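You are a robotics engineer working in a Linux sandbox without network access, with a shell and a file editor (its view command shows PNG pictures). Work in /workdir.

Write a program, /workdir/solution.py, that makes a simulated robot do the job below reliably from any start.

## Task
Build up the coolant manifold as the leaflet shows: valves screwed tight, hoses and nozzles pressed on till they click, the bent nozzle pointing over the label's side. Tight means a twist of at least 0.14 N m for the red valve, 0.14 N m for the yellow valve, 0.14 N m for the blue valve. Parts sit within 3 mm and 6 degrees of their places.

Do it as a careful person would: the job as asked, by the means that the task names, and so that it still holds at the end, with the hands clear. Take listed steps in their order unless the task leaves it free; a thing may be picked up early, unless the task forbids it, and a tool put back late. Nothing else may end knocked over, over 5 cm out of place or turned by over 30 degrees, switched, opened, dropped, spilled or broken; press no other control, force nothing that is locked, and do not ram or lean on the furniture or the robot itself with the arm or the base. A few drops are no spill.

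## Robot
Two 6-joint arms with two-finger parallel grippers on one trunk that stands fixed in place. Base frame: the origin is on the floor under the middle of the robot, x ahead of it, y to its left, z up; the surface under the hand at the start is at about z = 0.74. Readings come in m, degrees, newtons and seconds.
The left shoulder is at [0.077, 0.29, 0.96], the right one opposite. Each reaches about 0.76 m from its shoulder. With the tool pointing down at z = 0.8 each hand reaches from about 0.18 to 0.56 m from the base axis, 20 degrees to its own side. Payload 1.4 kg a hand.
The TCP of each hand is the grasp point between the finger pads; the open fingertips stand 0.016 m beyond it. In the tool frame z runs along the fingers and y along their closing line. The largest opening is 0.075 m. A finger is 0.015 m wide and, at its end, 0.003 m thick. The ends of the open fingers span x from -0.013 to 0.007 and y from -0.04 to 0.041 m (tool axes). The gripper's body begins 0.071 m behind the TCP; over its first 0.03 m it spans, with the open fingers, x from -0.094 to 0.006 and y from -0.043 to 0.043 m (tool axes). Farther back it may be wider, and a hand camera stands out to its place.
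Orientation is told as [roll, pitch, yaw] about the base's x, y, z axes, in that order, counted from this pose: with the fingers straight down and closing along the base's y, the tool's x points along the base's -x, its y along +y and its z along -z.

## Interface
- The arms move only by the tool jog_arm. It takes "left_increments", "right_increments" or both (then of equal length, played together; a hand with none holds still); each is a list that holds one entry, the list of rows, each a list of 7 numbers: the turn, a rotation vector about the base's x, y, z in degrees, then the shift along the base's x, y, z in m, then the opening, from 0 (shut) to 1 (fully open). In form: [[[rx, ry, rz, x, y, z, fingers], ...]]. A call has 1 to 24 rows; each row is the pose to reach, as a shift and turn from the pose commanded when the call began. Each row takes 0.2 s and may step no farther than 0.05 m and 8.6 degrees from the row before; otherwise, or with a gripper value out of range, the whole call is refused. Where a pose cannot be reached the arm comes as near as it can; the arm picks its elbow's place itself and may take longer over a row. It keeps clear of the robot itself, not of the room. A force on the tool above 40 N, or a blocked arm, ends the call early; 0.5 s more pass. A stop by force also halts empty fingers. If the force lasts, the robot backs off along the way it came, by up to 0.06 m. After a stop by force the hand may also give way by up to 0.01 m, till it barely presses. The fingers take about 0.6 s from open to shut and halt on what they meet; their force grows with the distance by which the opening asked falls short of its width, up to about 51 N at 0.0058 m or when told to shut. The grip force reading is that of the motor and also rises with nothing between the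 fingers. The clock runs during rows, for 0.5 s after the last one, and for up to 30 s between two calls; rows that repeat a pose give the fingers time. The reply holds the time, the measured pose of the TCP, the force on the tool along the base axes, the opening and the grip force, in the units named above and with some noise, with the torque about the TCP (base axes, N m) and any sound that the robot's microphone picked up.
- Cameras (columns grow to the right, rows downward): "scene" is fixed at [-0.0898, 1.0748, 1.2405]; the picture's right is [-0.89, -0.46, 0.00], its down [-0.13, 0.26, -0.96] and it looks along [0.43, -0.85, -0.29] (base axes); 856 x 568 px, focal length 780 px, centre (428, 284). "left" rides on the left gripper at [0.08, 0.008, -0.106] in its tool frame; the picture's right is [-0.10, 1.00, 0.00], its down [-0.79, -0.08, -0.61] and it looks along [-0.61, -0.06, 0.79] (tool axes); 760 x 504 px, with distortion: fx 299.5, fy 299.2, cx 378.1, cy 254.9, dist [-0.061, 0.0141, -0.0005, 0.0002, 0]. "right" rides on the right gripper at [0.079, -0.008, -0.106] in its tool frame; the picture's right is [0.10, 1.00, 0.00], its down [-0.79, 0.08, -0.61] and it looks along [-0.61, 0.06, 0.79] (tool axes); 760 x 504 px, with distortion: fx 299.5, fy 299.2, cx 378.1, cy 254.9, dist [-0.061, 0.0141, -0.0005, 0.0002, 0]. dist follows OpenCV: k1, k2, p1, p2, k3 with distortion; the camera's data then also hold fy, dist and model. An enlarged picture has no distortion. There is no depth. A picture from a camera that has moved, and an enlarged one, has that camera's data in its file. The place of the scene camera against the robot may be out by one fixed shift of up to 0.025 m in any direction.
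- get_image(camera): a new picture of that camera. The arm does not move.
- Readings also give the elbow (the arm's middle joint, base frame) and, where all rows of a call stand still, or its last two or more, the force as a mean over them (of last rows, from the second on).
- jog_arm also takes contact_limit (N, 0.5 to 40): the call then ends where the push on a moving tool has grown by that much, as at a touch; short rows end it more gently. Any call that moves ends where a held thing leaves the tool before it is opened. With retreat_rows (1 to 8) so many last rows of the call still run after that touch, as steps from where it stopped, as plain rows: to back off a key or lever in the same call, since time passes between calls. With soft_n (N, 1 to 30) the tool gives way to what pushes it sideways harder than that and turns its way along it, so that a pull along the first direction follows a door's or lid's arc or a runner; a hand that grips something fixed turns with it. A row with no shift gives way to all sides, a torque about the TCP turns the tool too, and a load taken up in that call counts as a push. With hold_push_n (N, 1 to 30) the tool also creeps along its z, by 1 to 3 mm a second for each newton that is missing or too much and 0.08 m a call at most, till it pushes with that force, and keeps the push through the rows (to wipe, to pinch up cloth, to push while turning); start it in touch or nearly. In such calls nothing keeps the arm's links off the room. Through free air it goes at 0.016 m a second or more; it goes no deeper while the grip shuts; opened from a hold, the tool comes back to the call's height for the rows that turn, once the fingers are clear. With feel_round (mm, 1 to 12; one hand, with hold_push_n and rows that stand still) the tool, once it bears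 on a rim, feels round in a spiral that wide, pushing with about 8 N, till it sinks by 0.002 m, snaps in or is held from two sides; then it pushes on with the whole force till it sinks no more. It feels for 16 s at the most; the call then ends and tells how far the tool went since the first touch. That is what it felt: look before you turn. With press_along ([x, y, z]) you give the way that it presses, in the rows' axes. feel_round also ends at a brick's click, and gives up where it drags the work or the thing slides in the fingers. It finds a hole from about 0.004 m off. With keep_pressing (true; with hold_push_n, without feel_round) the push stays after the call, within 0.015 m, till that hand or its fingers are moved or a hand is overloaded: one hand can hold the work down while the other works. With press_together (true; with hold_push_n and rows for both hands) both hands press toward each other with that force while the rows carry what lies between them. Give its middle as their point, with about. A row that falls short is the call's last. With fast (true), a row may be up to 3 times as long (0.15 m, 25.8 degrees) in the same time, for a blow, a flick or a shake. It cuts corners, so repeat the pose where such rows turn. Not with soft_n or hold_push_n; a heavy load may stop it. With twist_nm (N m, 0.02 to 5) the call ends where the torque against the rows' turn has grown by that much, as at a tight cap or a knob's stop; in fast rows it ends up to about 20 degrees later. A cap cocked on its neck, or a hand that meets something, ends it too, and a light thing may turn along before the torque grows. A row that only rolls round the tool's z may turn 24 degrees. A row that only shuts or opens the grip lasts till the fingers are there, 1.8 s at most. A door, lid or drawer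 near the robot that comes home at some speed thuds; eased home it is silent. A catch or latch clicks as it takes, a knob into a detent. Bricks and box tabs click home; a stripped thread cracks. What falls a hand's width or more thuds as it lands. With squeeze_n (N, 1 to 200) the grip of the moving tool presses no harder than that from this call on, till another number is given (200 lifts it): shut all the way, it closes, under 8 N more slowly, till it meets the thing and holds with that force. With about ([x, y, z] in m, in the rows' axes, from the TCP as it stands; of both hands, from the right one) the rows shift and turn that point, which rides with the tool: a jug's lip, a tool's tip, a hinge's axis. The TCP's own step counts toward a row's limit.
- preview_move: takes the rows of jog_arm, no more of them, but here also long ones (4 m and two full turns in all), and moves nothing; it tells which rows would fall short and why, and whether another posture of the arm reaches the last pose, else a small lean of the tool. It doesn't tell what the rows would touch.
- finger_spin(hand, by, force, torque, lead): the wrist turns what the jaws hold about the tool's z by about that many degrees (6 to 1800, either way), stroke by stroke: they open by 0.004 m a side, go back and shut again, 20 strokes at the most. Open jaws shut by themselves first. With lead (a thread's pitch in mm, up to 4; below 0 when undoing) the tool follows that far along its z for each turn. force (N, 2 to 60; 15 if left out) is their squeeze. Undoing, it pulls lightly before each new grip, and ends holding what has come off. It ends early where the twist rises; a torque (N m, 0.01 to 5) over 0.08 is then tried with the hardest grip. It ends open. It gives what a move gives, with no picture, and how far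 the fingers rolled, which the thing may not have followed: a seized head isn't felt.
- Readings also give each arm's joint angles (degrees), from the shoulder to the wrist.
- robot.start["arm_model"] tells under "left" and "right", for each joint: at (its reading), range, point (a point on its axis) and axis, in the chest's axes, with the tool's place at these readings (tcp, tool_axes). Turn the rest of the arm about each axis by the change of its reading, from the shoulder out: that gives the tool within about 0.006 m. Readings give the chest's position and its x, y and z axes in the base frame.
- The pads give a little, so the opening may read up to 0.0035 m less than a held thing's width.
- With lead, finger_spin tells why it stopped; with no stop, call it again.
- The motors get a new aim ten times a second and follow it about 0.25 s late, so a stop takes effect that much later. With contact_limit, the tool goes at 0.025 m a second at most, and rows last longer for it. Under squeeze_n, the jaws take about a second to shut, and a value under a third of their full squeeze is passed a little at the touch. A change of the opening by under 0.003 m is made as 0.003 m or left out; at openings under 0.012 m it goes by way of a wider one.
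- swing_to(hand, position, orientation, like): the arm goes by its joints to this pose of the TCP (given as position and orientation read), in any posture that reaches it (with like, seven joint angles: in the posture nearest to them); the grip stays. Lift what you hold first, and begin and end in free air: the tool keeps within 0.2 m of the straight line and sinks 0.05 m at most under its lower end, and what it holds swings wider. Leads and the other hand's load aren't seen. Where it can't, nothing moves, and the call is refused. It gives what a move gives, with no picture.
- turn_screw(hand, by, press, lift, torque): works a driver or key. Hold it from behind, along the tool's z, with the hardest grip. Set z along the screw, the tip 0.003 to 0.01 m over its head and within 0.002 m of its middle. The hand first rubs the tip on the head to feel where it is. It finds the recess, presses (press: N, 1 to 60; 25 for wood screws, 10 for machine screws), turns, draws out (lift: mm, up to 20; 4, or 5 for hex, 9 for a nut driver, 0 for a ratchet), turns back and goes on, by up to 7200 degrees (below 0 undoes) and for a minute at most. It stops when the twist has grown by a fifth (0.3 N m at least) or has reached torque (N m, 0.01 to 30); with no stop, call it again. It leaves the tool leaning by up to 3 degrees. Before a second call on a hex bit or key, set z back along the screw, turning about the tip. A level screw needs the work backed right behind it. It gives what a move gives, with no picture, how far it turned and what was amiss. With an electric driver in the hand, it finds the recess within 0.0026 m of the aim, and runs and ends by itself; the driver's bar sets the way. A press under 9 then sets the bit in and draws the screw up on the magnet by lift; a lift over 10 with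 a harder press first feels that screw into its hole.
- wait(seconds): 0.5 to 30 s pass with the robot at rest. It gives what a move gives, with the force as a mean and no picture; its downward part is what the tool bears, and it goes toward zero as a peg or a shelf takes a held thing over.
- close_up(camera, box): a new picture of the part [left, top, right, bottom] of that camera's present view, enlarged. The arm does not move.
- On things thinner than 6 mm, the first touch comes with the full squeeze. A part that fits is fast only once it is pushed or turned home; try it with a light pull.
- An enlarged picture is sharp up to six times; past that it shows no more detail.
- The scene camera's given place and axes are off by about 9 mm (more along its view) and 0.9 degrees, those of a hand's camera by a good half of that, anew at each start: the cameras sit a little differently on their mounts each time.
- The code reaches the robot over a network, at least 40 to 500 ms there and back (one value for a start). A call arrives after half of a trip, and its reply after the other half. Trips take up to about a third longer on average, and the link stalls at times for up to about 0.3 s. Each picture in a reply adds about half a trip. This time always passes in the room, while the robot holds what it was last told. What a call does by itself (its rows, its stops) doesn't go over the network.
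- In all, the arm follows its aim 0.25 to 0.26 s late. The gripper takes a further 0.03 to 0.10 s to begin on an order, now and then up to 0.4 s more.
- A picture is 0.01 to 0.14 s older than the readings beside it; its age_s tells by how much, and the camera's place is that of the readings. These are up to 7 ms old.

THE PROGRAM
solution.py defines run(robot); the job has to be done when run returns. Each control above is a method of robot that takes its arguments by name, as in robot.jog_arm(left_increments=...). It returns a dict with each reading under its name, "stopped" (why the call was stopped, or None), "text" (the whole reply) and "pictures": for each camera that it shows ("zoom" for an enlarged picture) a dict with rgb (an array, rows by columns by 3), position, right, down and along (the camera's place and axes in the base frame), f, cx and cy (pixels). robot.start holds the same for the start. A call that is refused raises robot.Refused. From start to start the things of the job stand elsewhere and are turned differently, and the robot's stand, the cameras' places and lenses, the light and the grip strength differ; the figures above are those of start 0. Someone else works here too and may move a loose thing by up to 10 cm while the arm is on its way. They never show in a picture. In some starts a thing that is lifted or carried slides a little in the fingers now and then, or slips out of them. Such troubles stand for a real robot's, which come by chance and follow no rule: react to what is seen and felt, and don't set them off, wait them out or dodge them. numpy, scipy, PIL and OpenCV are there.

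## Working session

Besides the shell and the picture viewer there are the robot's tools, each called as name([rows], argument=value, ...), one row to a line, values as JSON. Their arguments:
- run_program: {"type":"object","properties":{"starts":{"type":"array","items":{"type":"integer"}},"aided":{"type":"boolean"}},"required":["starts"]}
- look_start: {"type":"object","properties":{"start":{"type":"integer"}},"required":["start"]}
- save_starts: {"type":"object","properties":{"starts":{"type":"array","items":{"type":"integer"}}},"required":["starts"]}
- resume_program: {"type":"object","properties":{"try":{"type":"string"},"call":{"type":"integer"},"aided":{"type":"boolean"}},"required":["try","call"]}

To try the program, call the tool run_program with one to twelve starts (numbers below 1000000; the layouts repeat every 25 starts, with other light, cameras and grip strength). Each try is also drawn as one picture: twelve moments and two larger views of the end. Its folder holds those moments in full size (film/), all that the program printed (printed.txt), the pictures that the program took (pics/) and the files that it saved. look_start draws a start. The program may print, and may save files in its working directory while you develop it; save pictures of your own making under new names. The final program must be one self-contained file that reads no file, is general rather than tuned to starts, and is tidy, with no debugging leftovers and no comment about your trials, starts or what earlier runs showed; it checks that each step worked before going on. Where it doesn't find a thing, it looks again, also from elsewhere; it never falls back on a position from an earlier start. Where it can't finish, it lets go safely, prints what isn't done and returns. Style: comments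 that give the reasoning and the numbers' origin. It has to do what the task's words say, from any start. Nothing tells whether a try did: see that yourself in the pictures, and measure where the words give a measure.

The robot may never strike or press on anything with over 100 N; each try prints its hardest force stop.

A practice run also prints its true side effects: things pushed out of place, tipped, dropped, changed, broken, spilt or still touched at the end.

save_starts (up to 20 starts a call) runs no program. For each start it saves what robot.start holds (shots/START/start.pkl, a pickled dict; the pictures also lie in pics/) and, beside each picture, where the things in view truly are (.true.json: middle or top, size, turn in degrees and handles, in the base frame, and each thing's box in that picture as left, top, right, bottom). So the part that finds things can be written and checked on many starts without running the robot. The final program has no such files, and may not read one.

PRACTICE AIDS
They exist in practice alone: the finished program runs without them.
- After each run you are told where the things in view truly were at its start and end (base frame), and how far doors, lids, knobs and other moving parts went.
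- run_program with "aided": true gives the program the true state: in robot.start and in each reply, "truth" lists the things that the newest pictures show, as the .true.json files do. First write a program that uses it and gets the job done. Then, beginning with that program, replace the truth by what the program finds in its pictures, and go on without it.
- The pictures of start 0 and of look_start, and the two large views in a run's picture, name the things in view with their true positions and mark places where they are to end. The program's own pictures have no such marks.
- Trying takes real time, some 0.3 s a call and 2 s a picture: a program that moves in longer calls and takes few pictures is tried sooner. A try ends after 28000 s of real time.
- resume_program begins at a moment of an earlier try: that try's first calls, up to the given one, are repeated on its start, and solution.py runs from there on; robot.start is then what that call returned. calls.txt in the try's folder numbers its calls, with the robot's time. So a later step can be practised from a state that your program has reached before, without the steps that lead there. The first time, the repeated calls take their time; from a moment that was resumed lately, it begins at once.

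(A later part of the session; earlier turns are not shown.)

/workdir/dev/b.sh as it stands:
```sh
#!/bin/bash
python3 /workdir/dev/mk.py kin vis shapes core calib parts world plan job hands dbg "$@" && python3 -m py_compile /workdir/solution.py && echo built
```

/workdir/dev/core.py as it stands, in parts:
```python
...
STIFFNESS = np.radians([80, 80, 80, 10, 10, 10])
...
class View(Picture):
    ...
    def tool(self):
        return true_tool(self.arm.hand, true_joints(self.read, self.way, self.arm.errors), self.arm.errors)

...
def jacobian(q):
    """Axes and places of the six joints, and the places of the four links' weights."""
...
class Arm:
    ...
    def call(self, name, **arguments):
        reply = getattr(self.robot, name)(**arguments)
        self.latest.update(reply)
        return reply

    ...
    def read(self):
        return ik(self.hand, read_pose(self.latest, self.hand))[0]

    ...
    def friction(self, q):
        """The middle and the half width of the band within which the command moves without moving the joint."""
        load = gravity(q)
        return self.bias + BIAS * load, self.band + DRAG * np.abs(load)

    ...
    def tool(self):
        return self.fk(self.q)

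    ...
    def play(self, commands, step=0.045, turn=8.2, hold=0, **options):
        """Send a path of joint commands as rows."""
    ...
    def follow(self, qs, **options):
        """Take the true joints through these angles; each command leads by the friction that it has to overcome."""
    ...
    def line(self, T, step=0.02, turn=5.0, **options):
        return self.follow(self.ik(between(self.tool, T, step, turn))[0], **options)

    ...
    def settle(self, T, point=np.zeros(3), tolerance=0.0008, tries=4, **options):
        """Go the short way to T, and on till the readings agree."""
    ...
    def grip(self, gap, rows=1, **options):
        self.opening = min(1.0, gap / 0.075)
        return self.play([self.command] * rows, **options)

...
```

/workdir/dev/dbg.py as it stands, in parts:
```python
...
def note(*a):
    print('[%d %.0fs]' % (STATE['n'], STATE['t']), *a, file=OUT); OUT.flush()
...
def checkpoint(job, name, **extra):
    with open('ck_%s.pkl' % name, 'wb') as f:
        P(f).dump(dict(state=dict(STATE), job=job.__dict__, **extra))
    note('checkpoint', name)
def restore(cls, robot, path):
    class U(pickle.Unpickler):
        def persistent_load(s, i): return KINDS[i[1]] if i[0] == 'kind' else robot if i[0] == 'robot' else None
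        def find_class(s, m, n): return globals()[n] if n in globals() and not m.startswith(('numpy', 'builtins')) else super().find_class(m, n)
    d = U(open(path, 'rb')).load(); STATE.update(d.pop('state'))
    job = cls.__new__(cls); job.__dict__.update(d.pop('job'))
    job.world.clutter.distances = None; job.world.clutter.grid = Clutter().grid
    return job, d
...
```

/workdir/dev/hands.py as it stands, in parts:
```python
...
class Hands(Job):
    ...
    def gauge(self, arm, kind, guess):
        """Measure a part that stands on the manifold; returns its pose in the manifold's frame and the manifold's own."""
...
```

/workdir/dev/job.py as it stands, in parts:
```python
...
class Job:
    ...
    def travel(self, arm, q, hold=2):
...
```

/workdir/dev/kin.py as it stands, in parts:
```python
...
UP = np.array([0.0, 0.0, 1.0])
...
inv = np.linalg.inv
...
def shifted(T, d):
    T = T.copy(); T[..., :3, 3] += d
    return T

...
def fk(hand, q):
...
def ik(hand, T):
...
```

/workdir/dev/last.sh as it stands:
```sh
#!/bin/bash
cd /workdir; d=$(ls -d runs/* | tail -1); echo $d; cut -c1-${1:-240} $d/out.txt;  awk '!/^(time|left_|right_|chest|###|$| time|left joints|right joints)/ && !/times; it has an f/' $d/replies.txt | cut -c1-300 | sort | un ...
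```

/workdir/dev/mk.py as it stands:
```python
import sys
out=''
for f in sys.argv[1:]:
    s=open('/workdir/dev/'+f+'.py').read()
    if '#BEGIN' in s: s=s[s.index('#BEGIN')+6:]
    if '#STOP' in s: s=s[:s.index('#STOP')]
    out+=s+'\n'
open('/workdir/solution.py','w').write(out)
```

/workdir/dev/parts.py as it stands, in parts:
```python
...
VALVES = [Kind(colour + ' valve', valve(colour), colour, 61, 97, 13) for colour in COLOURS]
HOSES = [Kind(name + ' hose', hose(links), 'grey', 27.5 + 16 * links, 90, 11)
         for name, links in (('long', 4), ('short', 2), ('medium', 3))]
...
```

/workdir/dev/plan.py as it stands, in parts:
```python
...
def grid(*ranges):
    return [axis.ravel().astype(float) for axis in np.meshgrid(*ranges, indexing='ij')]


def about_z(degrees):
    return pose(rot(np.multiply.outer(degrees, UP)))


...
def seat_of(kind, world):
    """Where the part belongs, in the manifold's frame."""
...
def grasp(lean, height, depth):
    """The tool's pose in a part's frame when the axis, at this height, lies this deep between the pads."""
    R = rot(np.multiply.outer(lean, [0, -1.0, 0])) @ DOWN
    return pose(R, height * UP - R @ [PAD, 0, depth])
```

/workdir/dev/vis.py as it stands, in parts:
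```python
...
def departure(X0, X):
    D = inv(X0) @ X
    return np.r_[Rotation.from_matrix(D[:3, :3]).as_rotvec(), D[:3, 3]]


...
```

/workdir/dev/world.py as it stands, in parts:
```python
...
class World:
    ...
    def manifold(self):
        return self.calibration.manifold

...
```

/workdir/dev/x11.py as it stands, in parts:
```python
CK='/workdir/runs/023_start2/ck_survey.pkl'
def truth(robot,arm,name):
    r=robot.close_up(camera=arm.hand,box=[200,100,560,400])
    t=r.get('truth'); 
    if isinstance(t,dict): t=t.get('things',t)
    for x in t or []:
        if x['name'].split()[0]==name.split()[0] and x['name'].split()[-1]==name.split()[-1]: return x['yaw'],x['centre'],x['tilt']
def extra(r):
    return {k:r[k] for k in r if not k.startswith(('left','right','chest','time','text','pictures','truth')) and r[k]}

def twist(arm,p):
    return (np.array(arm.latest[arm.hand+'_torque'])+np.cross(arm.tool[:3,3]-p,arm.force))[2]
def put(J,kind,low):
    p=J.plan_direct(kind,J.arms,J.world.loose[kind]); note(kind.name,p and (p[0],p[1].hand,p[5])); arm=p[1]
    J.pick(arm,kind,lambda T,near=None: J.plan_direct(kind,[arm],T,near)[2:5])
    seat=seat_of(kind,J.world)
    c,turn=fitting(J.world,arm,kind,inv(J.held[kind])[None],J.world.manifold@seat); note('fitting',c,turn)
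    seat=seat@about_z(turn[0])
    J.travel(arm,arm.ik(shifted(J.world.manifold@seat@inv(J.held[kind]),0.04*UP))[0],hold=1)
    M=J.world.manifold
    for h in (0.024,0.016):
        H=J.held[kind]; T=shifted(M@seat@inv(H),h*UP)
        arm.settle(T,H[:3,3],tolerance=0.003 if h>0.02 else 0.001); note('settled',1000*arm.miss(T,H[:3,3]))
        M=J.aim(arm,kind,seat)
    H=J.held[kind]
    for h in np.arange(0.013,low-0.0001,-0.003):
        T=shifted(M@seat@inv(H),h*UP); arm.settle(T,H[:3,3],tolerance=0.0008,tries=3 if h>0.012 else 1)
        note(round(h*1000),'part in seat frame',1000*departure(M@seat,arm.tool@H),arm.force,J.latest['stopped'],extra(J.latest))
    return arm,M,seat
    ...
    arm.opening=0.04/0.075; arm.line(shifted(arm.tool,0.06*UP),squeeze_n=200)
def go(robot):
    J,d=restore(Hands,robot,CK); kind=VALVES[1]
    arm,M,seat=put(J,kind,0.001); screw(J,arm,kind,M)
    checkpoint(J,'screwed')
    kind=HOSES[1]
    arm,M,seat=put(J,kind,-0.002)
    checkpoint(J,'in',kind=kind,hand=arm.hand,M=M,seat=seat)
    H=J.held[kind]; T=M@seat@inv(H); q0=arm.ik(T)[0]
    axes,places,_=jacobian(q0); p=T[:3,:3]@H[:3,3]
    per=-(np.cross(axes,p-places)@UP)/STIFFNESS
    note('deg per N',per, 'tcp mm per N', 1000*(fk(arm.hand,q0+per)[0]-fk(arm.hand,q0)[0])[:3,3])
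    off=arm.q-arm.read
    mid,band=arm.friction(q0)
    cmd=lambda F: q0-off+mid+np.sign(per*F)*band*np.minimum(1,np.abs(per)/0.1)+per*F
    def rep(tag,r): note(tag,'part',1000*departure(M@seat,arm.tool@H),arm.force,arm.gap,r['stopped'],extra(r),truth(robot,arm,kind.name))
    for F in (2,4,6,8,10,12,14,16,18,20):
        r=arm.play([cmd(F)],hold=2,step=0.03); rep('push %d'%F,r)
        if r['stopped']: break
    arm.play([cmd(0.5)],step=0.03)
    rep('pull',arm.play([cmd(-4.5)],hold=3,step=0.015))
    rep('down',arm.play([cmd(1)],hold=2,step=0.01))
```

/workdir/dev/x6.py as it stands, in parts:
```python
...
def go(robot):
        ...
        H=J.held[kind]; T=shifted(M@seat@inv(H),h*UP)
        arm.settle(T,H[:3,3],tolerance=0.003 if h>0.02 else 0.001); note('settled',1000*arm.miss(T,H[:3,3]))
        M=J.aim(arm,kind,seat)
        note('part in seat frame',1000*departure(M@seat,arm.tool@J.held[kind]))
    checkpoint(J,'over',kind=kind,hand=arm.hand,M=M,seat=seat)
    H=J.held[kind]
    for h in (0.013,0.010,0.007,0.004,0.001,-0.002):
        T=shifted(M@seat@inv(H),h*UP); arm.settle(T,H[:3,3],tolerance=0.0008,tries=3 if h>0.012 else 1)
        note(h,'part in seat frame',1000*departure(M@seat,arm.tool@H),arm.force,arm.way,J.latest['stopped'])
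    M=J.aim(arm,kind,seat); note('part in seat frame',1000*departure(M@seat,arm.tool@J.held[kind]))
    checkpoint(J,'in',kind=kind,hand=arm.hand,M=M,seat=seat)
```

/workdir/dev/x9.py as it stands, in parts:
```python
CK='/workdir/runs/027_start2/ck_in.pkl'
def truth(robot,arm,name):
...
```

resume_program(try="023_start2", call=47, aided=true)

```text
start 2: the program ran to its end; ended at 338 s after 112 calls; force stops 0; side effects: coolant hose1 is still touched; picture: runs/034_start2/film.png
truly, at the start (base frame, m): red valve middle [0.33, 0.248, 0.753], turned 64.0 degrees; long jointed hose middle [0.644, -0.34, 0.798], turned -63.0 degrees; jet nozzle middle [0.451, -0.064, 0.748], turned 175.0 degrees; yellow valve middle [0.446, 0.356, 0.753], turned -123.0 degrees; short jointed hose middle [0.454, -0.282, 0.751], turned 132.0 degrees; fan nozzle middle [0.476, -0.393, 0.749], turned -67.0 degrees; blue valve middle [0.467, 0.045, 0.753], turned -65.0 degrees; medium jointed hose middle [0.656, -0.103, 0.751], turned 66.0 degrees; bent nozzle middle [0.451, 0.141, 0.749], turned -104.0 degrees; valve block middle [0.52, 0.28, 0.748], turned -90.0 degrees; hose board middle [0.617, -0.286, 0.751], turned -63.0 degrees; leaflet middle [0.721, 0.229, 0.873], turned -84.0 degrees
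truly, at the end (base frame, m): red valve middle [0.33, 0.248, 0.753], turned 64.0 degrees; long jointed hose middle [0.644, -0.34, 0.798], turned -63.0 degrees; jet nozzle middle [0.451, -0.064, 0.748], turned 175.0 degrees; yellow valve middle [0.53, 0.02, 0.804], turned -140.0 degrees; short jointed hose middle [0.529, 0.02, 0.853], turned -80.0 degrees; fan nozzle middle [0.476, -0.393, 0.749], turned -67.0 degrees; blue valve middle [0.467, 0.045, 0.753], turned -65.0 degrees; medium jointed hose middle [0.656, -0.103, 0.751], turned 66.0 degrees; bent nozzle middle [0.451, 0.141, 0.749], turned -104.0 degrees; leaflet middle [0.721, 0.229, 0.873], turned -84.0 degrees; valve block middle [0.52, 0.28, 0.748], turned -90.0 degrees; hose board middle [0.617, -0.286, 0.751], turned -63.0 degrees; scrap tray middle [0.51, 0.51, 0.754], turned -90.0 degrees; cone head middle [0.49, 0.67, 0.784], turned -90.0 degrees
```

```bash
cd /workdir; dev/last.sh 260
```

```text
runs/034_start2
[47 86s] yellow valve (np.float64(33.98573495549853), 'left', np.float64(65.0))
[50 97s] sight yellow valve True [0.79 0.98 1.  ] [ 0.1 -0.4 -1.2]
[51 99s] down [ 0.7  0.2 -0.9] None [-1.9  1.1  2. ]
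[52 101s] down [ 1.8 -0.1  2. ] None [-1.4  0.2  0.7]
[53 103s] down [0.9 0.1 0. ] None [-1.4  1.4  0.6]
[54 104s] shut 0.0207 0.022 58.1 [-1.   0.1  0.7]
[55 107s] lifted 0.0207 None
[56 107s] held yellow valve 0.89 [ 3.7  4.2 -0.  -0.6  0.2 -1. ] [ 4.1 10.7  0.2  0.5  0.2  0.1]
[56 107s] fitting [9.84] [40.]
[58 115s] settled [-0.13 -0.74  0.47]
[59 115s] held yellow valve 0.87 [ 1.7 -2.4 -0.   0.5 -0.   0.1] [ 6.7 18.1  0.2  0.8  0.3  0.1]
[59 115s] aim 0.96 [-2.4 -1.7  0.2 -0.3 -1.5 -0. ] [1.6 5.1 3.9 0.3 0.1 0.1]
[63 122s] settled [-0.49 -1.12 -0.38]
[64 122s] held yellow valve 0.85 [ 0.9 -2.   0.   0.   0.   0. ] [ 6.6 16.4  0.2  0.8  0.3  0.1]
[64 122s] aim 0.91 [-2.6 11.1  2.2 -0.1 -1.6  0.2] [1.4 5.5 4.9 0.4 0.2 0.1]
[67 128s] 13 part in seat frame [  3.61 -44.8    8.93  -0.05  -0.18  13.53] [-0.5  2.  -0.1] None {'arm_model': {'left': {'at': [28.27, 11.2, 0.0, 94.97, 73.22, 89.14, 27.99], 'range': [[-148.0, 173.0], [-88.0, 118.0], [0.0, 0.0], [2.0, 175.0], [-88.0, 88.0], 
[68 130s] 10 part in seat frame [ -1.81 -41.27  16.6   -0.37  -0.26   8.91] [-1.5  2.4  0.6] None {'arm_model': {'left': {'at': [28.27, 11.2, 0.0, 94.97, 73.22, 89.14, 27.99], 'range': [[-148.0, 173.0], [-88.0, 118.0], [0.0, 0.0], [2.0, 175.0], [-88.0, 88.0], 
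[69 131s] 7 part in seat frame [ -3.55 -40.8   17.12  -0.52  -0.46   8.74] [-0.5  1.5 -0.1] None {'arm_model': {'left': {'at': [28.27, 11.2, 0.0, 94.97, 73.22, 89.14, 27.99], 'range': [[-148.0, 173.0], [-88.0, 118.0], [0.0, 0.0], [2.0, 175.0], [-88.0, 88.0], [
[70 133s] 4 part in seat frame [  5.78 -21.23   9.74   2.59  -0.52   4.3 ] [-3.9  3.   2.5] None {'arm_model': {'left': {'at': [28.27, 11.2, 0.0, 94.97, 73.22, 89.14, 27.99], 'range': [[-148.0, 173.0], [-88.0, 118.0], [0.0, 0.0], [2.0, 175.0], [-88.0, 88.0], [
[71 134s] 1 part in seat frame [  5.85 -19.54   8.11   2.11  -0.75   4.16] [-5.5  3.3  2.7] None {'arm_model': {'left': {'at': [28.27, 11.2, 0.0, 94.97, 73.22, 89.14, 27.99], 'range': [[-148.0, 173.0], [-88.0, 118.0], [0.0, 0.0], [2.0, 175.0], [-88.0, 88.0], [
[72 136s] turning 50.0 40.0 -100.0
[75 140s] gauge [0.74 0.81] [3.6 8.1 0.9 0.3 0.1 0.3]
[75 140s] HEIGHT 5.27
[77 148s]    0 0.06 0.0209 [-1.6 -0.1  0.3] None
[82 164s]    1 0.07 0.0209 [-1.6  0.4 -0.2] None
[86 179s]    2 0.03 0.0209 [-1.3  0.8  1.1] None
[91 196s]    3 0.09 0.0209 [-1.   0.1 -1. ] None
[94 203s] gauge [0.64 0.84] [ 3.9  8.5 -0.   0.2  0.1 -0.3]
[94 203s] HEIGHT 2.64
[97 213s]    4 0.06 0.0211 [-1.   1.2  0.4] None
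[101 228s]    5 0.14 0.0209 [-3.   0.8  0.1] None
[105 242s]    6 0.08 0.0209 [-1.6 -0.7 -0.3] None
[110 258s]    7 0.28 0.0209 [-2.6 -0.1 -0.3] None
[112 260s] gauge [0.51 0.85] [ 2.7  6.9  0.7 -0.3 -1.3 -1.7]
[112 260s] HEIGHT -1.659479004870762
[113 262s] checkpoint screwed
[113 262s] short hose (np.float64(25.759243208451103), 'right', np.float64(70.0))
[116 271s] sight short hose True [0.75 0.87 1.  ] [ 1.1 -0.7  0.3]
[117 274s] down [-0.6 -0.5 -1.9] None [-3.4 -0.7  1.3]
[118 276s] down [ 0.9 -0.8 -0.2] None [-2.8  0.8  1.4]
[119 277s] down [0.1 1.1 0.4] None [-2.1  0.9 -0.1]
[120 279s] shut 0.0213 0.022 57.9 [-3.3 -0.6  0.8]
[121 282s] lifted 0.0213 None
[122 282s] held short hose 0.97 [13.1 -2.1 -0.   0.7  0.3  0.2] [ 3.1 13.   0.2  0.6  0.1  0.1]
[122 282s] fitting [10.75] [100.]
[124 289s] settled [2.07 0.41 1.02]
[125 289s] held short hose 1.0 [ 9.3 -7.6 -0.   0.6  0.3  0.2] [ 4.6 21.   0.2  1.   0.2  0.2]
[125 289s] aim 0.85 [ 1.2 13.6  2.1 -0.5  1.3 -1. ] [5.3 6.8 7.7 0.3 1.2 0.2]
[129 297s] settled [2.61 1.38 5.64]
[130 297s] held short hose 0.99 [ 7.3 -5.5  0.   0.2  0.3 -0. ] [ 4.5 21.1  0.2  0.9  0.2  0.2]
[130 297s] aim 0.88 [ 1.6 11.7  2.7 -0.2  1.4 -0.7] [5.1 7.2 8.6 0.3 1.1 0.2]
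[133 302s] 13 part in seat frame [ 13.35 -14.62  14.96   0.48   0.38  12.39] [-0.1 -0.7  1.2] None {'arm_model': {'left': {'at': [28.27, 11.2, 0.0, 94.97, 73.22, 89.14, 27.99], 'range': [[-148.0, 173.0], [-88.0, 118.0], [0.0, 0.0], [2.0, 175.0], [-88.0, 88.0],
[134 304s] 10 part in seat frame [ 3.96  1.49 11.83 -0.64 -1.19  9.96] [-2.2 -0.2  0.3] None {'arm_model': {'left': {'at': [28.27, 11.2, 0.0, 94.97, 73.22, 89.14, 27.99], 'range': [[-148.0, 173.0], [-88.0, 118.0], [0.0, 0.0], [2.0, 175.0], [-88.0, 88.0], [2.0,
[135 305s] 7 part in seat frame [ 3.71  1.46 11.84 -0.42 -1.15  9.87] [-1.3  0.4  1. ] None {'arm_model': {'left': {'at': [28.27, 11.2, 0.0, 94.97, 73.22, 89.14, 27.99], 'range': [[-148.0, 173.0], [-88.0, 118.0], [0.0, 0.0], [2.0, 175.0], [-88.0, 88.0], [2.0, 
[136 307s] 4 part in seat frame [ 3.39  4.71 18.63  0.1  -0.18  4.04] [-2.3 -1.1  0.4] None {'arm_model': {'left': {'at': [28.27, 11.2, 0.0, 94.97, 73.22, 89.14, 27.99], 'range': [[-148.0, 173.0], [-88.0, 118.0], [0.0, 0.0], [2.0, 175.0], [-88.0, 88.0], [2.0, 
[137 308s] 1 part in seat frame [ 3.65  6.43 18.5   0.05 -0.29  3.18] [-1.7 -0.6  1.5] None {'arm_model': {'left': {'at': [28.27, 11.2, 0.0, 94.97, 73.22, 89.14, 27.99], 'range': [[-148.0, 173.0], [-88.0, 118.0], [0.0, 0.0], [2.0, 175.0], [-88.0, 88.0], [2.0, 
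[138 310s] -2 part in seat frame [ 4.19  6.82 18.81  0.46 -0.02  1.4 ] [-3.1 -1.   2.4] None {'arm_model': {'left': {'at': [28.27, 11.2, 0.0, 94.97, 73.22, 89.14, 27.99], 'range': [[-148.0, 173.0], [-88.0, 118.0], [0.0, 0.0], [2.0, 175.0], [-88.0, 88.0], [2.0,
[138 310s] checkpoint in
[138 310s] deg per N [-0.    0.38  0.21  0.35  0.75 -0.  ] tcp mm per N [-1.42 -1.98 -6.47]
[140 312s] push 2 part [  3.91 -26.83   9.94   0.4   -1.42   0.68] [ 3.  -0.9  7.5] 0.0213 None {} (-79.0, [0.53, 0.02, 0.853], 1)
[142 314s] push 4 part [  2.68 -26.91  10.09   0.09  -1.06  -0.34] [ 1.1 -0.2  9.2] 0.0213 None {} (-79.0, [0.53, 0.02, 0.853], 1)
[144 316s] push 6 part [ -0.01 -26.83  10.63  -0.04  -0.68  -0.74] [ 1.1 -0.1  9.7] 0.0213 None {} (-79.0, [0.53, 0.02, 0.853], 1)
[146 319s] push 8 part [  0.36 -25.01   8.87  -0.04  -0.47  -1.27] [ 1.6 -0.8 12.5] 0.0213 None {} (-79.0, [0.53, 0.02, 0.853], 1)
[148 321s] push 10 part [  4.24 -23.44   8.09  -0.37   0.15  -1.98] [ 1.5 -0.5 13.2] 0.0213 None {} (-79.0, [0.53, 0.02, 0.853], 1)
[150 323s] push 12 part [  0.85 -23.33   8.78  -0.5    0.5   -2.88] [ 3.2 -0.8 16. ] 0.0213 None {} (-79.0, [0.53, 0.02, 0.853], 1)
[152 325s] push 14 part [  3.77 -21.79   9.91  -0.63   1.06  -3.77] [ 0.8 -1.1 16.6] 0.0213 None {} (-79.0, [0.529, 0.02, 0.853], 1)
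[154 328s] push 16 part [ -6.57 -36.75  12.78   0.86   0.06   1.27] [-0.5 -0.6  2.2] 0.0213 stopped in row 3 (right hand): the arm was blocked; the commanded pose is now the measured one {'stopped': 'stopped in row 3 (right hand): the arm was blocked; the comm
[157 333s] pull part [-45.18 -41.82  14.68   2.86  -5.02  19.31] [ 0.5 -0.9 -1.1] 0.0213 None {'stops so far': 1} (-79.0, [0.533, 0.023, 0.871], 3)
[159 337s] down part [-0.63 -0.11  0.65  0.57  0.35  1.12] [-1.1 -1.3  4.6] 0.0213 None {'stops so far': 1} (-80.0, [0.529, 0.02, 0.853], 1)
      4 stops so far: 1
      1 stopped in row 3 (right hand): the arm was blocked; the commanded pose is now the measured one
```

View /workdir/runs/034_start2/film.png

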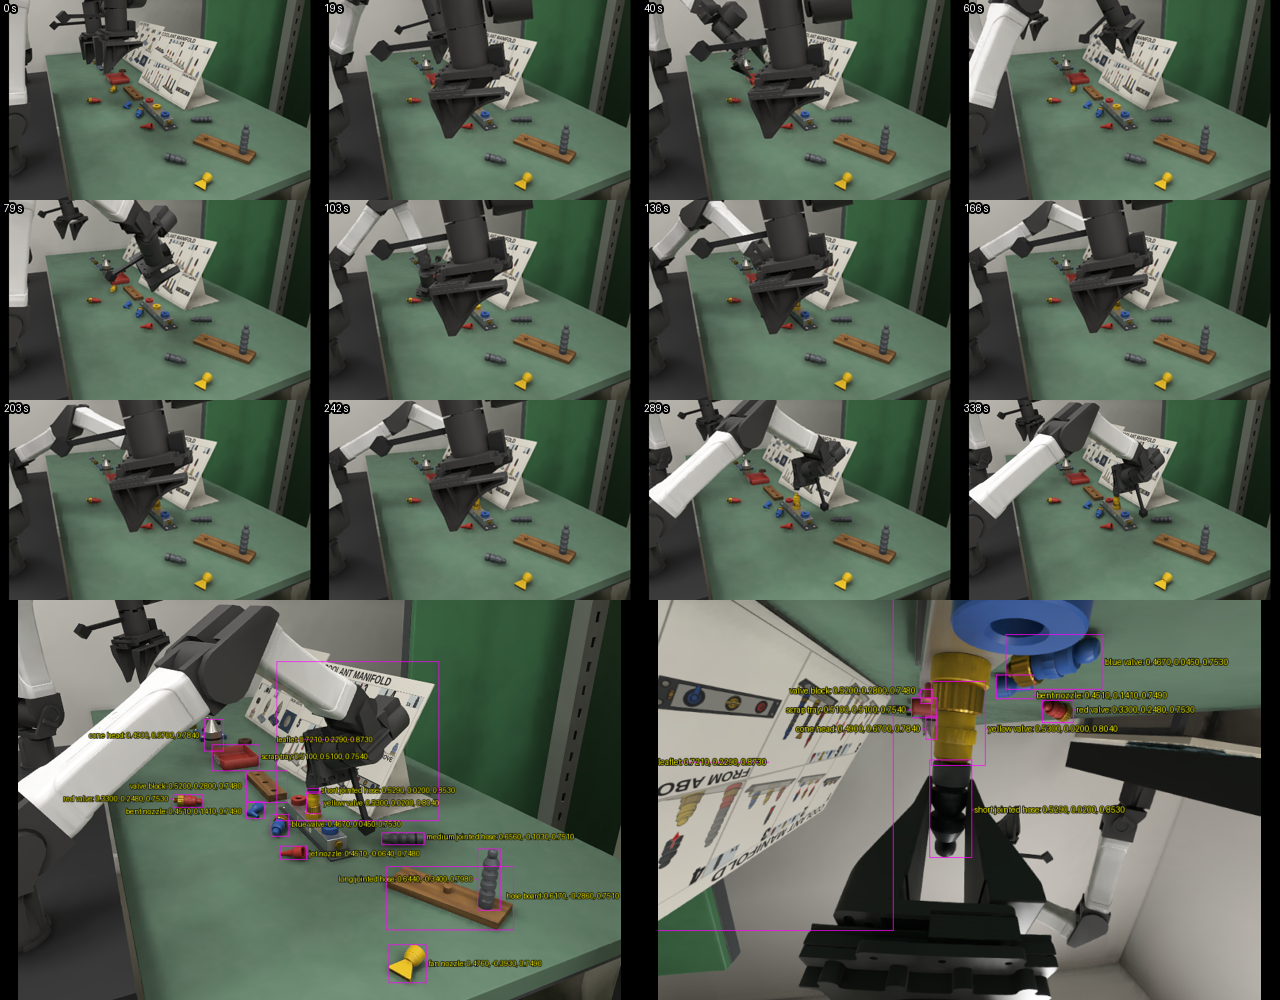

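```bash
cd /workdir/dev; python3 - <<'E'
s=open('x11.py').read()
s=s.replace("023_start2/ck_survey","034_start2/ck_screwed").replace(",J.latest['stopped'],extra(J.latest))",",J.latest['stopped'])")
s=s[:s.index("def go(robot)")]+'''
def go(robot):
    J,d=restore(Hands,robot,CK); kind=VALVES[1]; arm=J.arms[0]
    base=seat_of(kind,J.world); V=J.world.manifold@base; lean,a,b=50,40,-100; G=grasp(lean,0.040,0.005)
    at=lambda hd,dz=0: shifted(V@about_z(np.asarray(hd,float))@G,np.multiply.outer(dz,UP))
    arm.line(at(b)); 
    for n in range(2):
        arm.follow(arm.ik(at(np.linspace(b,a,20)))[0],hold=2)
        T,M=J.gauge(arm,kind,base); V=M@base
        arm.settle(at(a),tolerance=0.002,tries=1); arm.grip(0.0,rows=2,squeeze_n=30); note(truth(robot,arm,kind.name))
        for hd in np.linspace(a,b,20)[1:19].reshape(3,-1):
            arm.follow(arm.ik(at(hd,0*hd-0.001))[0],hold=1); note(twist(arm,V[:3,3]),truth(robot,arm,kind.name))
        arm.grip(0.038,rows=1)
    arm.line(shifted(arm.tool,0.06*UP),squeeze_n=200)
    checkpoint(J,'screwed')
    kind=HOSES[1]
    arm,M,seat=put(J,kind,-0.002)
    checkpoint(J,'in',kind=kind,hand=arm.hand,M=M,seat=seat)
    H=J.held[kind]; T=M@seat@inv(H); q0=arm.ik(T)[0]
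    axes,places,_=jacobian(q0); p=T[:3,:3]@H[:3,3]
    per=-(np.cross(axes,p-places)@UP)/STIFFNESS
    off=arm.q-arm.read
    mid,band=arm.friction(q0)
    cmd=lambda F: q0-off+mid+np.sign(per*F)*band*np.minimum(1,np.abs(per)/0.1)+per*F
    def rep(tag,r): note(tag,'part',1000*departure(M@seat,arm.tool@H),arm.force,round(1000*np.linalg.norm((fk(arm.hand,arm.command)[0]-fk(arm.hand,arm.read)[0])[:3,3])),r['stopped'],extra(r),truth(robot,arm,kind.name))
    for F in (4,8,12,14):
        r=arm.play([cmd(F)],hold=2,step=0.03); rep('push %d'%F,r)
        if r['stopped']: break
    arm.play([cmd(0.5)],step=0.03)
    P=M@seat
    lean,heading=grid(np.arange(0,60,5),np.arange(-170,171,10))
    G=about_z(heading)@grasp(lean,0.0365,0.005); tool=P@G
    q,margin=arm.ik(np.stack([tool,shifted(tool,0.04*UP)])); margin=margin.min(0)
    axes,places,_=jacobian(q[0]); p=P[:3,3]-tool[:,:3,3]
    Jv=np.cross(axes,p[:,None]-places)@UP; pers=-Jv/STIFFNESS
    cost=np.where(margin>5,(Jv**2/STIFFNESS).sum(1),9); i=cost.argmin(); note(lean[i],heading[i],pers[i],q[0,i],margin[i])
    arm.grip(0.04,rows=2); J.held={}
    arm.line(shifted(arm.tool,0.07*UP))
    J.world.built[kind]=seat
    J.travel(arm,q[1,i])
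    T,M=J.gauge(arm,kind,seat); note(1000*departure(seat,T))
    T=M@seat@G[i]
    for h in (0.02,0.008,0): arm.settle(shifted(T,h*UP),tolerance=0.0012,tries=2)
    arm.grip(0,rows=3); H=inv(arm.tool)@M@seat; q0=arm.q; per=pers[i]
    checkpoint(J,'top',kind=kind,hand=arm.hand,M=M,seat=seat,H=H,per=per)
    off=arm.q-arm.read
    mid,band=arm.friction(q0)
    for F in (10,16,18,20,22):
        r=arm.play([cmd(F)],hold=2,step=0.03); rep('push %d'%F,r)
        if r['stopped']: break
    for F in (26,30):
        rep('hold %d'%F,arm.call('jog_arm',**{arm.hand+'_increments':[[[0,0,0,0,0,0,0.0]]*10]},hold_push_n=F,press_along=[0,0,-1],keep_pressing=True))
    rep('wait',arm.call('wait',seconds=1))
'''
open('x12.py','w').write(s)
E
./b.sh x12
```

```text
built
```

resume_program(try="034_start2", call=113, aided=true)

```text
start 2: the program ran to its end; ended at 410 s after 88 calls; force stops 0; side effects: coolant hose1 is still touched; picture: runs/035_start2/film.png
truly, at the start (base frame, m): red valve middle [0.33, 0.248, 0.753], turned 64.0 degrees; long jointed hose middle [0.644, -0.34, 0.798], turned -63.0 degrees; jet nozzle middle [0.451, -0.064, 0.748], turned 175.0 degrees; yellow valve middle [0.446, 0.356, 0.753], turned -123.0 degrees; short jointed hose middle [0.454, -0.282, 0.751], turned 132.0 degrees; fan nozzle middle [0.476, -0.393, 0.749], turned -67.0 degrees; blue valve middle [0.467, 0.045, 0.753], turned -65.0 degrees; medium jointed hose middle [0.656, -0.103, 0.751], turned 66.0 degrees; bent nozzle middle [0.451, 0.141, 0.749], turned -104.0 degrees; valve block middle [0.52, 0.28, 0.748], turned -90.0 degrees; hose board middle [0.617, -0.286, 0.751], turned -63.0 degrees; leaflet middle [0.721, 0.229, 0.873], turned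 -84.0 degrees
truly, at the end (base frame, m): red valve middle [0.33, 0.248, 0.753], turned 64.0 degrees; long jointed hose middle [0.644, -0.34, 0.798], turned -63.0 degrees; jet nozzle middle [0.451, -0.064, 0.748], turned 175.0 degrees; yellow valve middle [0.53, 0.02, 0.804], turned -140.0 degrees; short jointed hose middle [0.53, 0.02, 0.852], turned -72.0 degrees; fan nozzle middle [0.476, -0.393, 0.749], turned -67.0 degrees; blue valve middle [0.467, 0.045, 0.753], turned -65.0 degrees; medium jointed hose middle [0.656, -0.103, 0.751], turned 66.0 degrees; bent nozzle middle [0.451, 0.141, 0.749], turned -104.0 degrees; leaflet middle [0.721, 0.229, 0.873], turned -84.0 degrees; valve block middle [0.52, 0.28, 0.748], turned -90.0 degrees; hose board middle [0.617, -0.286, 0.751], turned -63.0 degrees; scrap tray middle [0.51, 0.51, 0.754], turned -90.0 degrees; cone head middle [0.49, 0.67, 0.784], turned -90.0 degrees
```

```bash
cd /workdir; dev/last.sh 260
```

```text
runs/035_start2
[116 269s] gauge [0.63 0.82] [ 2.6  6.6 -0.7  0.1 -0.   0. ]
[119 274s] (-140.0, [0.53, 0.02, 0.804], 0)
[121 277s] 0.372917311371315 (-140.0, [0.53, 0.02, 0.804], 0)
[123 280s] 0.43771563665750335 (-140.0, [0.53, 0.02, 0.804], 0)
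[125 284s] 0.3284303247713436 (-140.0, [0.53, 0.02, 0.804], 0)
[128 291s] gauge [0.64 0.88] [ 3.4  6.3  0.9  0.2  0.  -0. ]
[130 294s] (-140.0, [0.53, 0.02, 0.804], 0)
[132 298s] 0.4512985564641787 (-140.0, [0.53, 0.02, 0.804], 0)
[134 301s] 0.5042367529186877 (-140.0, [0.53, 0.02, 0.804], 0)
[136 304s] 0.267230755895336 (-140.0, [0.53, 0.02, 0.804], 0)
[138 308s] checkpoint screwed
[138 308s] short hose (np.float64(25.759243208451103), 'right', np.float64(70.0))
[141 316s] sight short hose True [0.76 0.88 1.  ] [ 1.5 -1.2  0.1]
[143 321s] down [ 3.7 -1.2  1.9] None [-1.7  0.3  0.1]
[144 323s] down [ 1.3  0.6 -1.9] None [-3.   0.1  0.5]
[146 326s] down [ 1.4 -0.5 -0.2] None [-1.2  0.3  0.6]
[147 328s] shut 0.0216 0.022 58.0 [-1.   0.2  2.3]
[148 330s] lifted 0.0213 None
[149 330s] held short hose 0.96 [-17.    1.9  -0.    0.6  -0.2  -0. ] [ 3.  13.1  0.2  0.6  0.1  0.1]
[149 330s] fitting [10.68] [100.]
[151 338s] settled [1.48 1.42 0.58]
[152 338s] held short hose 1.0 [-2.8 -5.8  0.  -0.   0.1  0.2] [ 4.5 21.8  0.2  1.   0.1  0.2]
[152 338s] aim 0.8 [ 0.8 12.5 -1.  -0.7  1.7 -0.8] [4.4 6.4 7.3 0.2 1.  0.2]
[156 345s] settled [-2.17 -0.68 -4.68]
[157 345s] held short hose 0.87 [-1.7  0.5 -0.  -0.2  0.1 -0.1] [ 4.  19.3  0.2  0.9  0.1  0.2]
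[157 345s] aim 0.82 [ 0.7 10.1 -1.   0.2  1.5 -0.7] [5.3 7.7 6.9 0.2 1.2 0.2]
[160 351s] 13 part in seat frame [ 2.01 14.67 21.22 -1.89 -1.74 14.11] [-3.8 -0.1 -0.1] None
[161 352s] 10 part in seat frame [ 9.85 13.21 11.82 -1.41 -3.27 12.94] [-0.2 -0.4  1.1] None
[162 354s] 7 part in seat frame [ 5.42 -1.95 25.84  0.65 -1.71  9.31] [-1.4 -0.6  0.8] None
[163 355s] 4 part in seat frame [ 8.57 -7.85 28.73  1.31 -0.99  8.78] [-1.7 -1.8  2.1] None
[164 357s] 1 part in seat frame [ 11.44 -12.1   32.49   1.38  -1.06   8.7 ] [-2.  -2.2  5.4] None
[165 359s] -2 part in seat frame [ 15.44 -21.29  34.85   1.38  -1.07   8.18] [-5.4 -4.3  6.5] None
[165 359s] checkpoint in
[167 360s] push 4 part [  0.04 -34.54  17.77   0.02  -0.74  -1.06] [ 4.3  0.1 10.6] 53 None {'heard': 'snap'} (-72.0, [0.53, 0.02, 0.852], 0)
[169 362s] push 8 part [  1.41 -34.19  10.74  -0.04   0.26  -2.4 ] [ 4.1  1.  14. ] 79 None {} (-72.0, [0.53, 0.02, 0.852], 0)
[171 365s] push 12 part [  7.51 -31.12   9.59  -0.6    1.56  -4.2 ] [ 6.4  0.8 15.1] 104 None {} (-72.0, [0.53, 0.02, 0.852], 0)
[173 367s] push 14 part [  8.21 -29.23   6.09  -0.66   1.49  -4.55] [ 3.6  0.4 16.3] 118 None {} (-72.0, [0.53, 0.02, 0.852], 0)
[174 370s] 30.0 -30.0 [-0.    0.39  0.23  0.39  0.17 -0.  ] [ 31.97  57.72  47.67  50.59 -18.28 -34.02] 5.061636315911333
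[178 376s] gauge [0.91 0.9 ] [ 9.7 13.6 -3.1 -0.5  0.2  0.4]
[178 376s] [ 9.68 13.6  -3.1  -0.53  0.19  0.39]
[185 388s] checkpoint top
[187 390s] push 10 part [ 7.32  5.92 -1.71 -1.18  1.1  -2.75] [-0.2 -0.7 12.6] 83 None {} (-72.0, [0.53, 0.02, 0.852], 0)
[189 393s] push 16 part [12.67  8.71  0.45 -1.04  3.07 -4.84] [-0.1 -0.7 19. ] 116 None {} (-72.0, [0.53, 0.02, 0.852], 0)
[191 395s] push 18 part [18.75 12.93  3.82 -2.17  4.2  -6.81] [ 0.3 -0.3 21.5] 125 None {} (-72.0, [0.53, 0.02, 0.852], 0)
[193 397s] push 20 part [18.62 12.89  5.37 -2.73  4.18 -7.2 ] [ 1.2  0.6 24.2] 135 None {} (-72.0, [0.53, 0.02, 0.852], 0)
[195 400s] push 22 part [19.43 14.35  7.24 -3.12  4.67 -7.89] [-0.3 -0.9 24.4] 145 None {} (-72.0, [0.53, 0.02, 0.852], 0)
[197 403s] hold 26 part [-5.09  0.97  6.65 -0.7  -0.96  0.04] [-2.  -0.7  5. ] 155 stopped in row 7 (right hand): the arm was blocked; the commanded pose is now the measured one {'stopped': 'stopped in row 7 (right hand): the arm was blocked; the commanded pos
[199 406s] hold 30 part [-26.73 -16.57   7.18   0.59  -1.26  -3.26] [-3.7 -3.4 19. ] 153 None {'stops so far': 1} (-72.0, [0.53, 0.02, 0.852], 0)
[201 409s] wait part [-30.2  -23.68   8.25   0.83  -1.52  -4.38] [-5.  -5.7 22. ] 153 None {'stops so far': 1} (-72.0, [0.53, 0.02, 0.852], 0)
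      3 stops so far: 1
      1 stopped in row 7 (right hand): the arm was blocked; the commanded pose is now the measured one
      1 heard: snap
```

```bash
cd /workdir; ls runs/034_start2/pics/*.png | tail -12; ls runs/035_start2/pics/*.png | tail -14; python3 - <<'E'
import cv2,glob,numpy as np
a=sorted(glob.glob('runs/034_start2/pics/*.png')); b=sorted(glob.glob('runs/035_start2/pics/*.png')); c=sorted(glob.glob('runs/028_start2/pics/*.png'))
ims=[]
for f in (a[-5],b[-10],c[-5]):
    print(f); im=cv2.imread(f); ims.append(cv2.resize(im[20:270,270:420],None,fx=3.4,fy=3.4,interpolation=cv2.INTER_CUBIC))
cv2.imwrite('/tmp/m.png',np.hstack(ims))
E
```

```text
runs/034_start2/pics/157_zoom.png
runs/034_start2/pics/162_zoom.png
runs/034_start2/pics/173_zoom.png
runs/034_start2/pics/175_zoom.png
runs/034_start2/pics/177_zoom.png
runs/034_start2/pics/179_zoom.png
runs/034_start2/pics/181_zoom.png
runs/034_start2/pics/184_zoom.png
runs/034_start2/pics/186_zoom.png
runs/034_start2/pics/188_zoom.png
runs/034_start2/pics/191_zoom.png
runs/034_start2/pics/193_zoom.png
runs/035_start2/pics/194_zoom.png
runs/035_start2/pics/204_zoom.png
runs/035_start2/pics/207_zoom.png
runs/035_start2/pics/209_zoom.png
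runs/035_start2/pics/211_zoom.png
runs/035_start2/pics/216_zoom.png
runs/035_start2/pics/226_zoom.png
runs/035_start2/pics/228_zoom.png
runs/035_start2/pics/230_zoom.png
runs/035_start2/pics/232_zoom.png
runs/035_start2/pics/234_zoom.png
runs/035_start2/pics/237_zoom.png
runs/035_start2/pics/239_zoom.png
runs/035_start2/pics/241_zoom.png
runs/034_start2/pics/184_zoom.png
runs/035_start2/pics/211_zoom.png
runs/028_start2/pics/257_zoom.png
```

View /tmp/m.png

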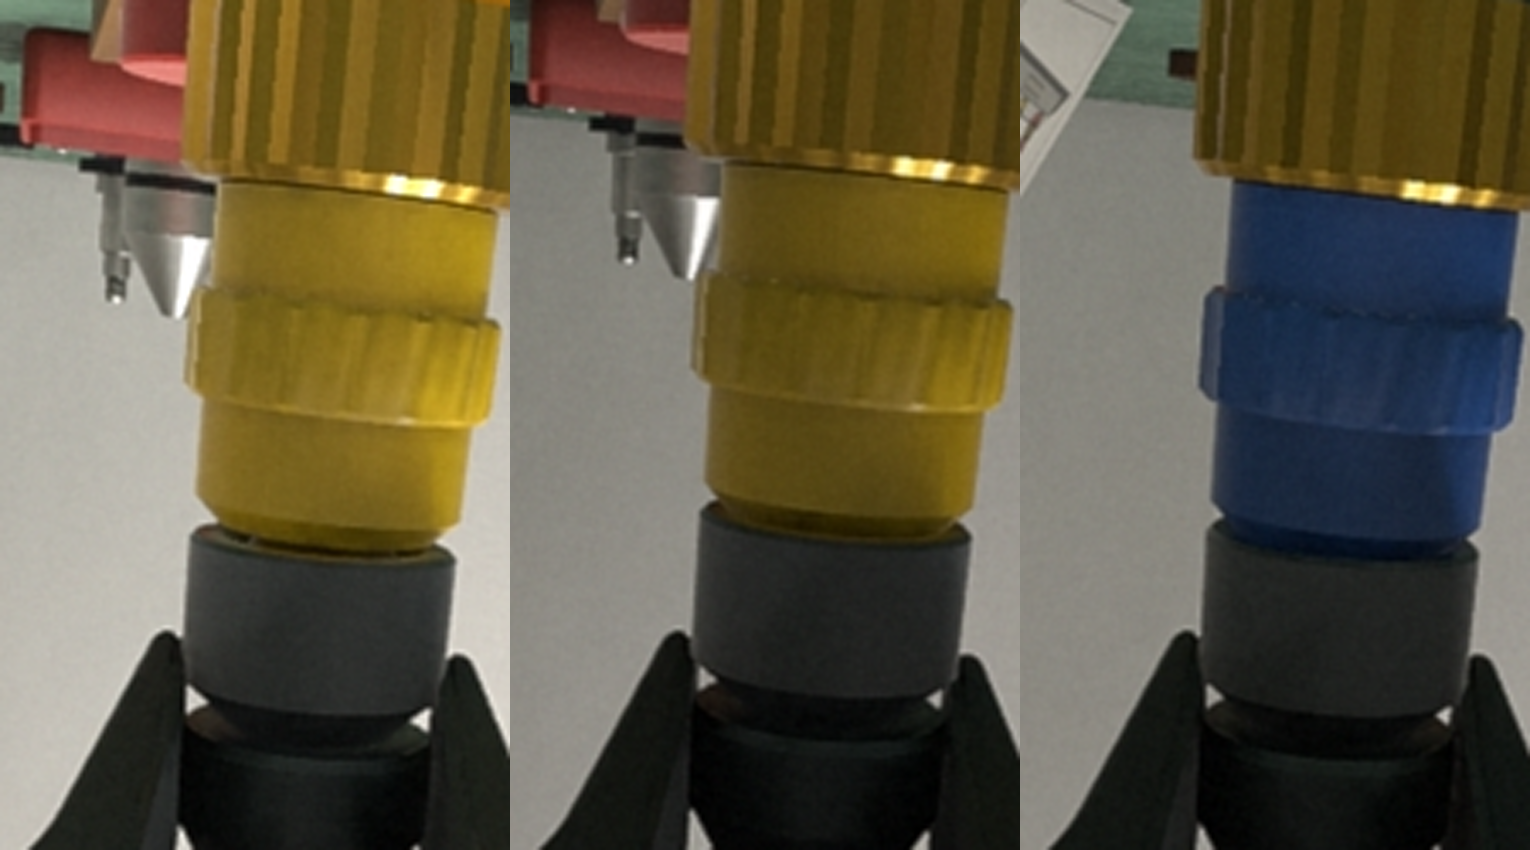

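```bash
cd /workdir/dev; python3 - <<'E'
s=open('x8.py').read().replace("027_start2/ck_in","034_start2/ck_in")
s=s[:s.index("    def rep(tag,r)")]+'''
    def rep(tag,r): note(tag,'part',1000*departure(M@seat,arm.tool@H),arm.force,round(1000*np.linalg.norm((fk(arm.hand,arm.command)[0]-fk(arm.hand,arm.read)[0])[:3,3])),r['stopped'],extra(r))
    for F in np.arange(2,35,2):
        r=arm.play([cmd(F)],step=0.045); rep('push %d'%F,r)
        if r['stopped'] or r.get('heard'): break
    note(truth(robot,arm,kind.name))
    rep('back',arm.play([cmd(0.5)],step=0.045))
    for F in (-3,-5,-7):
        rep('pull',arm.play([cmd(F)])); note(truth(robot,arm,kind.name))
    rep('down',arm.play([cmd(0)],hold=1))
    T0=arm.tool
    for a in (-10,-20):
        arm.line(M@seat@about_z(float(a))@inv(H),hold=1); note(a,arm.latest[arm.hand+'_torque'],truth(robot,arm,kind.name))
'''
open('x9.py','w').write(s)
E
./b.sh x9
```

```text
built
```

resume_program(try="034_start2", call=138, aided=true)

```text
start 2: the program ran to its end; ended at 334 s after 21 calls; force stops 0; side effects: none; picture: runs/036_start2/film.png
truly, at the start (base frame, m): red valve middle [0.33, 0.248, 0.753], turned 64.0 degrees; long jointed hose middle [0.644, -0.34, 0.798], turned -63.0 degrees; jet nozzle middle [0.451, -0.064, 0.748], turned 175.0 degrees; yellow valve middle [0.446, 0.356, 0.753], turned -123.0 degrees; short jointed hose middle [0.454, -0.282, 0.751], turned 132.0 degrees; fan nozzle middle [0.476, -0.393, 0.749], turned -67.0 degrees; blue valve middle [0.467, 0.045, 0.753], turned -65.0 degrees; medium jointed hose middle [0.656, -0.103, 0.751], turned 66.0 degrees; bent nozzle middle [0.451, 0.141, 0.749], turned -104.0 degrees; valve block middle [0.52, 0.28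, 0.748], turned -90.0 degrees; hose board middle [0.617, -0.286, 0.751], turned -63.0 degrees; leaflet middle [0.721, 0.229, 0.873], turned -84.0 degrees
truly, at the end (base frame, m): red valve middle [0.33, 0.248, 0.753], turned 64.0 degrees; long jointed hose middle [0.644, -0.34, 0.798], turned -63.0 degrees; jet nozzle middle [0.451, -0.064, 0.748], turned 175.0 degrees; yellow valve middle [0.53, 0.02, 0.804], turned -140.0 degrees; short jointed hose middle [0.432, -0.252, 0.751], turned -138.0 degrees; fan nozzle middle [0.476, -0.393, 0.749], turned -67.0 degrees; blue valve middle [0.467, 0.045, 0.753], turned -65.0 degrees; medium jointed hose middle [0.656, -0.103, 0.751], turned 66.0 degrees; bent nozzle middle [0.451, 0.141, 0.749], turned -104.0 degrees; leaflet middle [0.721, 0.229, 0.873], turned -84.0 degrees; valve block middle [0.52, 0.28, 0.748], turned -90.0 degrees; hose board middle [0.617, -0.286, 0.751], turned -63.0 degrees; scrap tray middle [0.51, 0.51, 0.754], turned -90.0 degrees; cone head middle [0.49, 0.67, 0.784], turned -90.0 degrees
```

```bash
cd /workdir; dev/last.sh 260
```

```text
runs/036_start2
[138 310s] deg per N [-0.    0.38  0.21  0.35  0.75 -0.  ] tcp mm per N [-1.42 -1.98 -6.47]
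[139 310s] push 2 part [ -4.79 -19.73   0.17   3.24  10.38 -10.44] [ 0.2 -1.1  6.9] 28 None {}
[140 311s] push 4 part [  5.8  -11.19  -1.47   3.82  12.84 -14.32] [-0.3 -1.7 10.3] 38 None {}
[141 312s] push 6 part [  7.76 -11.26  -1.84   3.85  13.06 -15.22] [-1.1 -1.2 10.5] 51 None {}
[142 314s] push 8 part [  8.49  -9.57  -1.99   3.72  13.09 -15.43] [-0.2 -0.6 11.6] 64 None {}
[143 315s] push 10 part [  9.88  -7.89  -2.25   3.66  13.52 -16.34] [-1.4 -1.7 15.4] 77 None {}
[144 316s] push 12 part [ 11.26  -6.31  -2.6    2.9   13.35 -17.24] [-1.8 -0.9 16.2] 89 None {}
[145 317s] push 14 part [ 14.56  -6.49  -3.24   2.82  14.12 -17.92] [-2.7 -1.5 17.5] 102 None {}
[146 319s] push 16 part [ 80.52  52.02 -31.99  -8.31  22.59 -55.36] [-0.1  0.3 -1.8] 0 stopped in row 1 (right hand): the arm was blocked; the commanded pose is now the measured one {'stopped': 'stopped in row 1 (right hand): the arm was blocked; the commanded
[147 319s] (-138.0, [0.432, -0.252, 0.751], 90)
[148 321s] back part [ 86.15  33.26 -15.5   -3.5   14.79 -25.68] [-2.2  0.1 -1.5] 3 None {'stops so far': 1}
[149 323s] pull part [-99.89 -84.53  32.56  12.37 -17.74  56.95] [ 0.2 -0.2  0. ] 5 None {'stops so far': 1}
[150 323s] (-138.0, [0.432, -0.252, 0.751], 90)
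[151 325s] pull part [-134.51 -112.22   50.41   16.96  -20.7    64.69] [ 0.3  1.4 -0.6] 5 None {'stops so far': 1}
[152 325s] (-138.0, [0.432, -0.252, 0.751], 90)
[153 327s] pull part [-157.08 -134.53   61.9    20.09  -21.39   75.46] [ 1.6  0.2 -0.7] 6 None {'stops so far': 1}
[154 327s] (-138.0, [0.432, -0.252, 0.751], 90)
[155 329s] down part [-101.25  -68.02   28.92   12.44  -16.07   56.72] [-0.3  0.2  0.3] 54 None {'stops so far': 1}
[157 331s] -10 [-0.01, 0.03, 0.02] (-138.0, [0.432, -0.252, 0.751], 90)
[159 334s] -20 [0.01, 0.0, 0.06] (-138.0, [0.432, -0.252, 0.751], 90)
      8 stops so far: 1
      1 stopped in row 1 (right hand): the arm was blocked; the commanded pose is now the measured one
```

```bash
cd /workdir/dev; python3 - <<'E'
s=open('x12.py').read().replace("034_start2/ck_screwed","035_start2/ck_screwed")
s=s[:s.index("def go(robot)")]+'''
def go(robot):
    J,d=restore(Hands,robot,CK)
    kind=HOSES[1]
    arm,M,seat=put(J,kind,-0.002)
    checkpoint(J,'in',kind=kind,hand=arm.hand,M=M,seat=seat)
    H=J.held[kind]; T=M@seat@inv(H); q0=arm.ik(T)[0]
    axes,places,_=jacobian(q0); p=T[:3,:3]@H[:3,3]
    per=-(np.cross(axes,p-places)@UP)/STIFFNESS
    off=arm.q-arm.read
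    mid,band=arm.friction(q0)
    cmd=lambda F: q0-off+mid+np.sign(per*F)*band*np.minimum(1,np.abs(per)/0.1)+per*F
'''+open('x9.py').read().split("cmd=lambda F: q0-off+mid+np.sign(per*F)*band*np.minimum(1,np.abs(per)/0.1)+per*F")[1].replace("np.arange(2,35,2)","np.r_[0.1,np.arange(2,35,2)]")
open('x13.py','w').write(s)
E
./b.sh x13
```

```text
built
```

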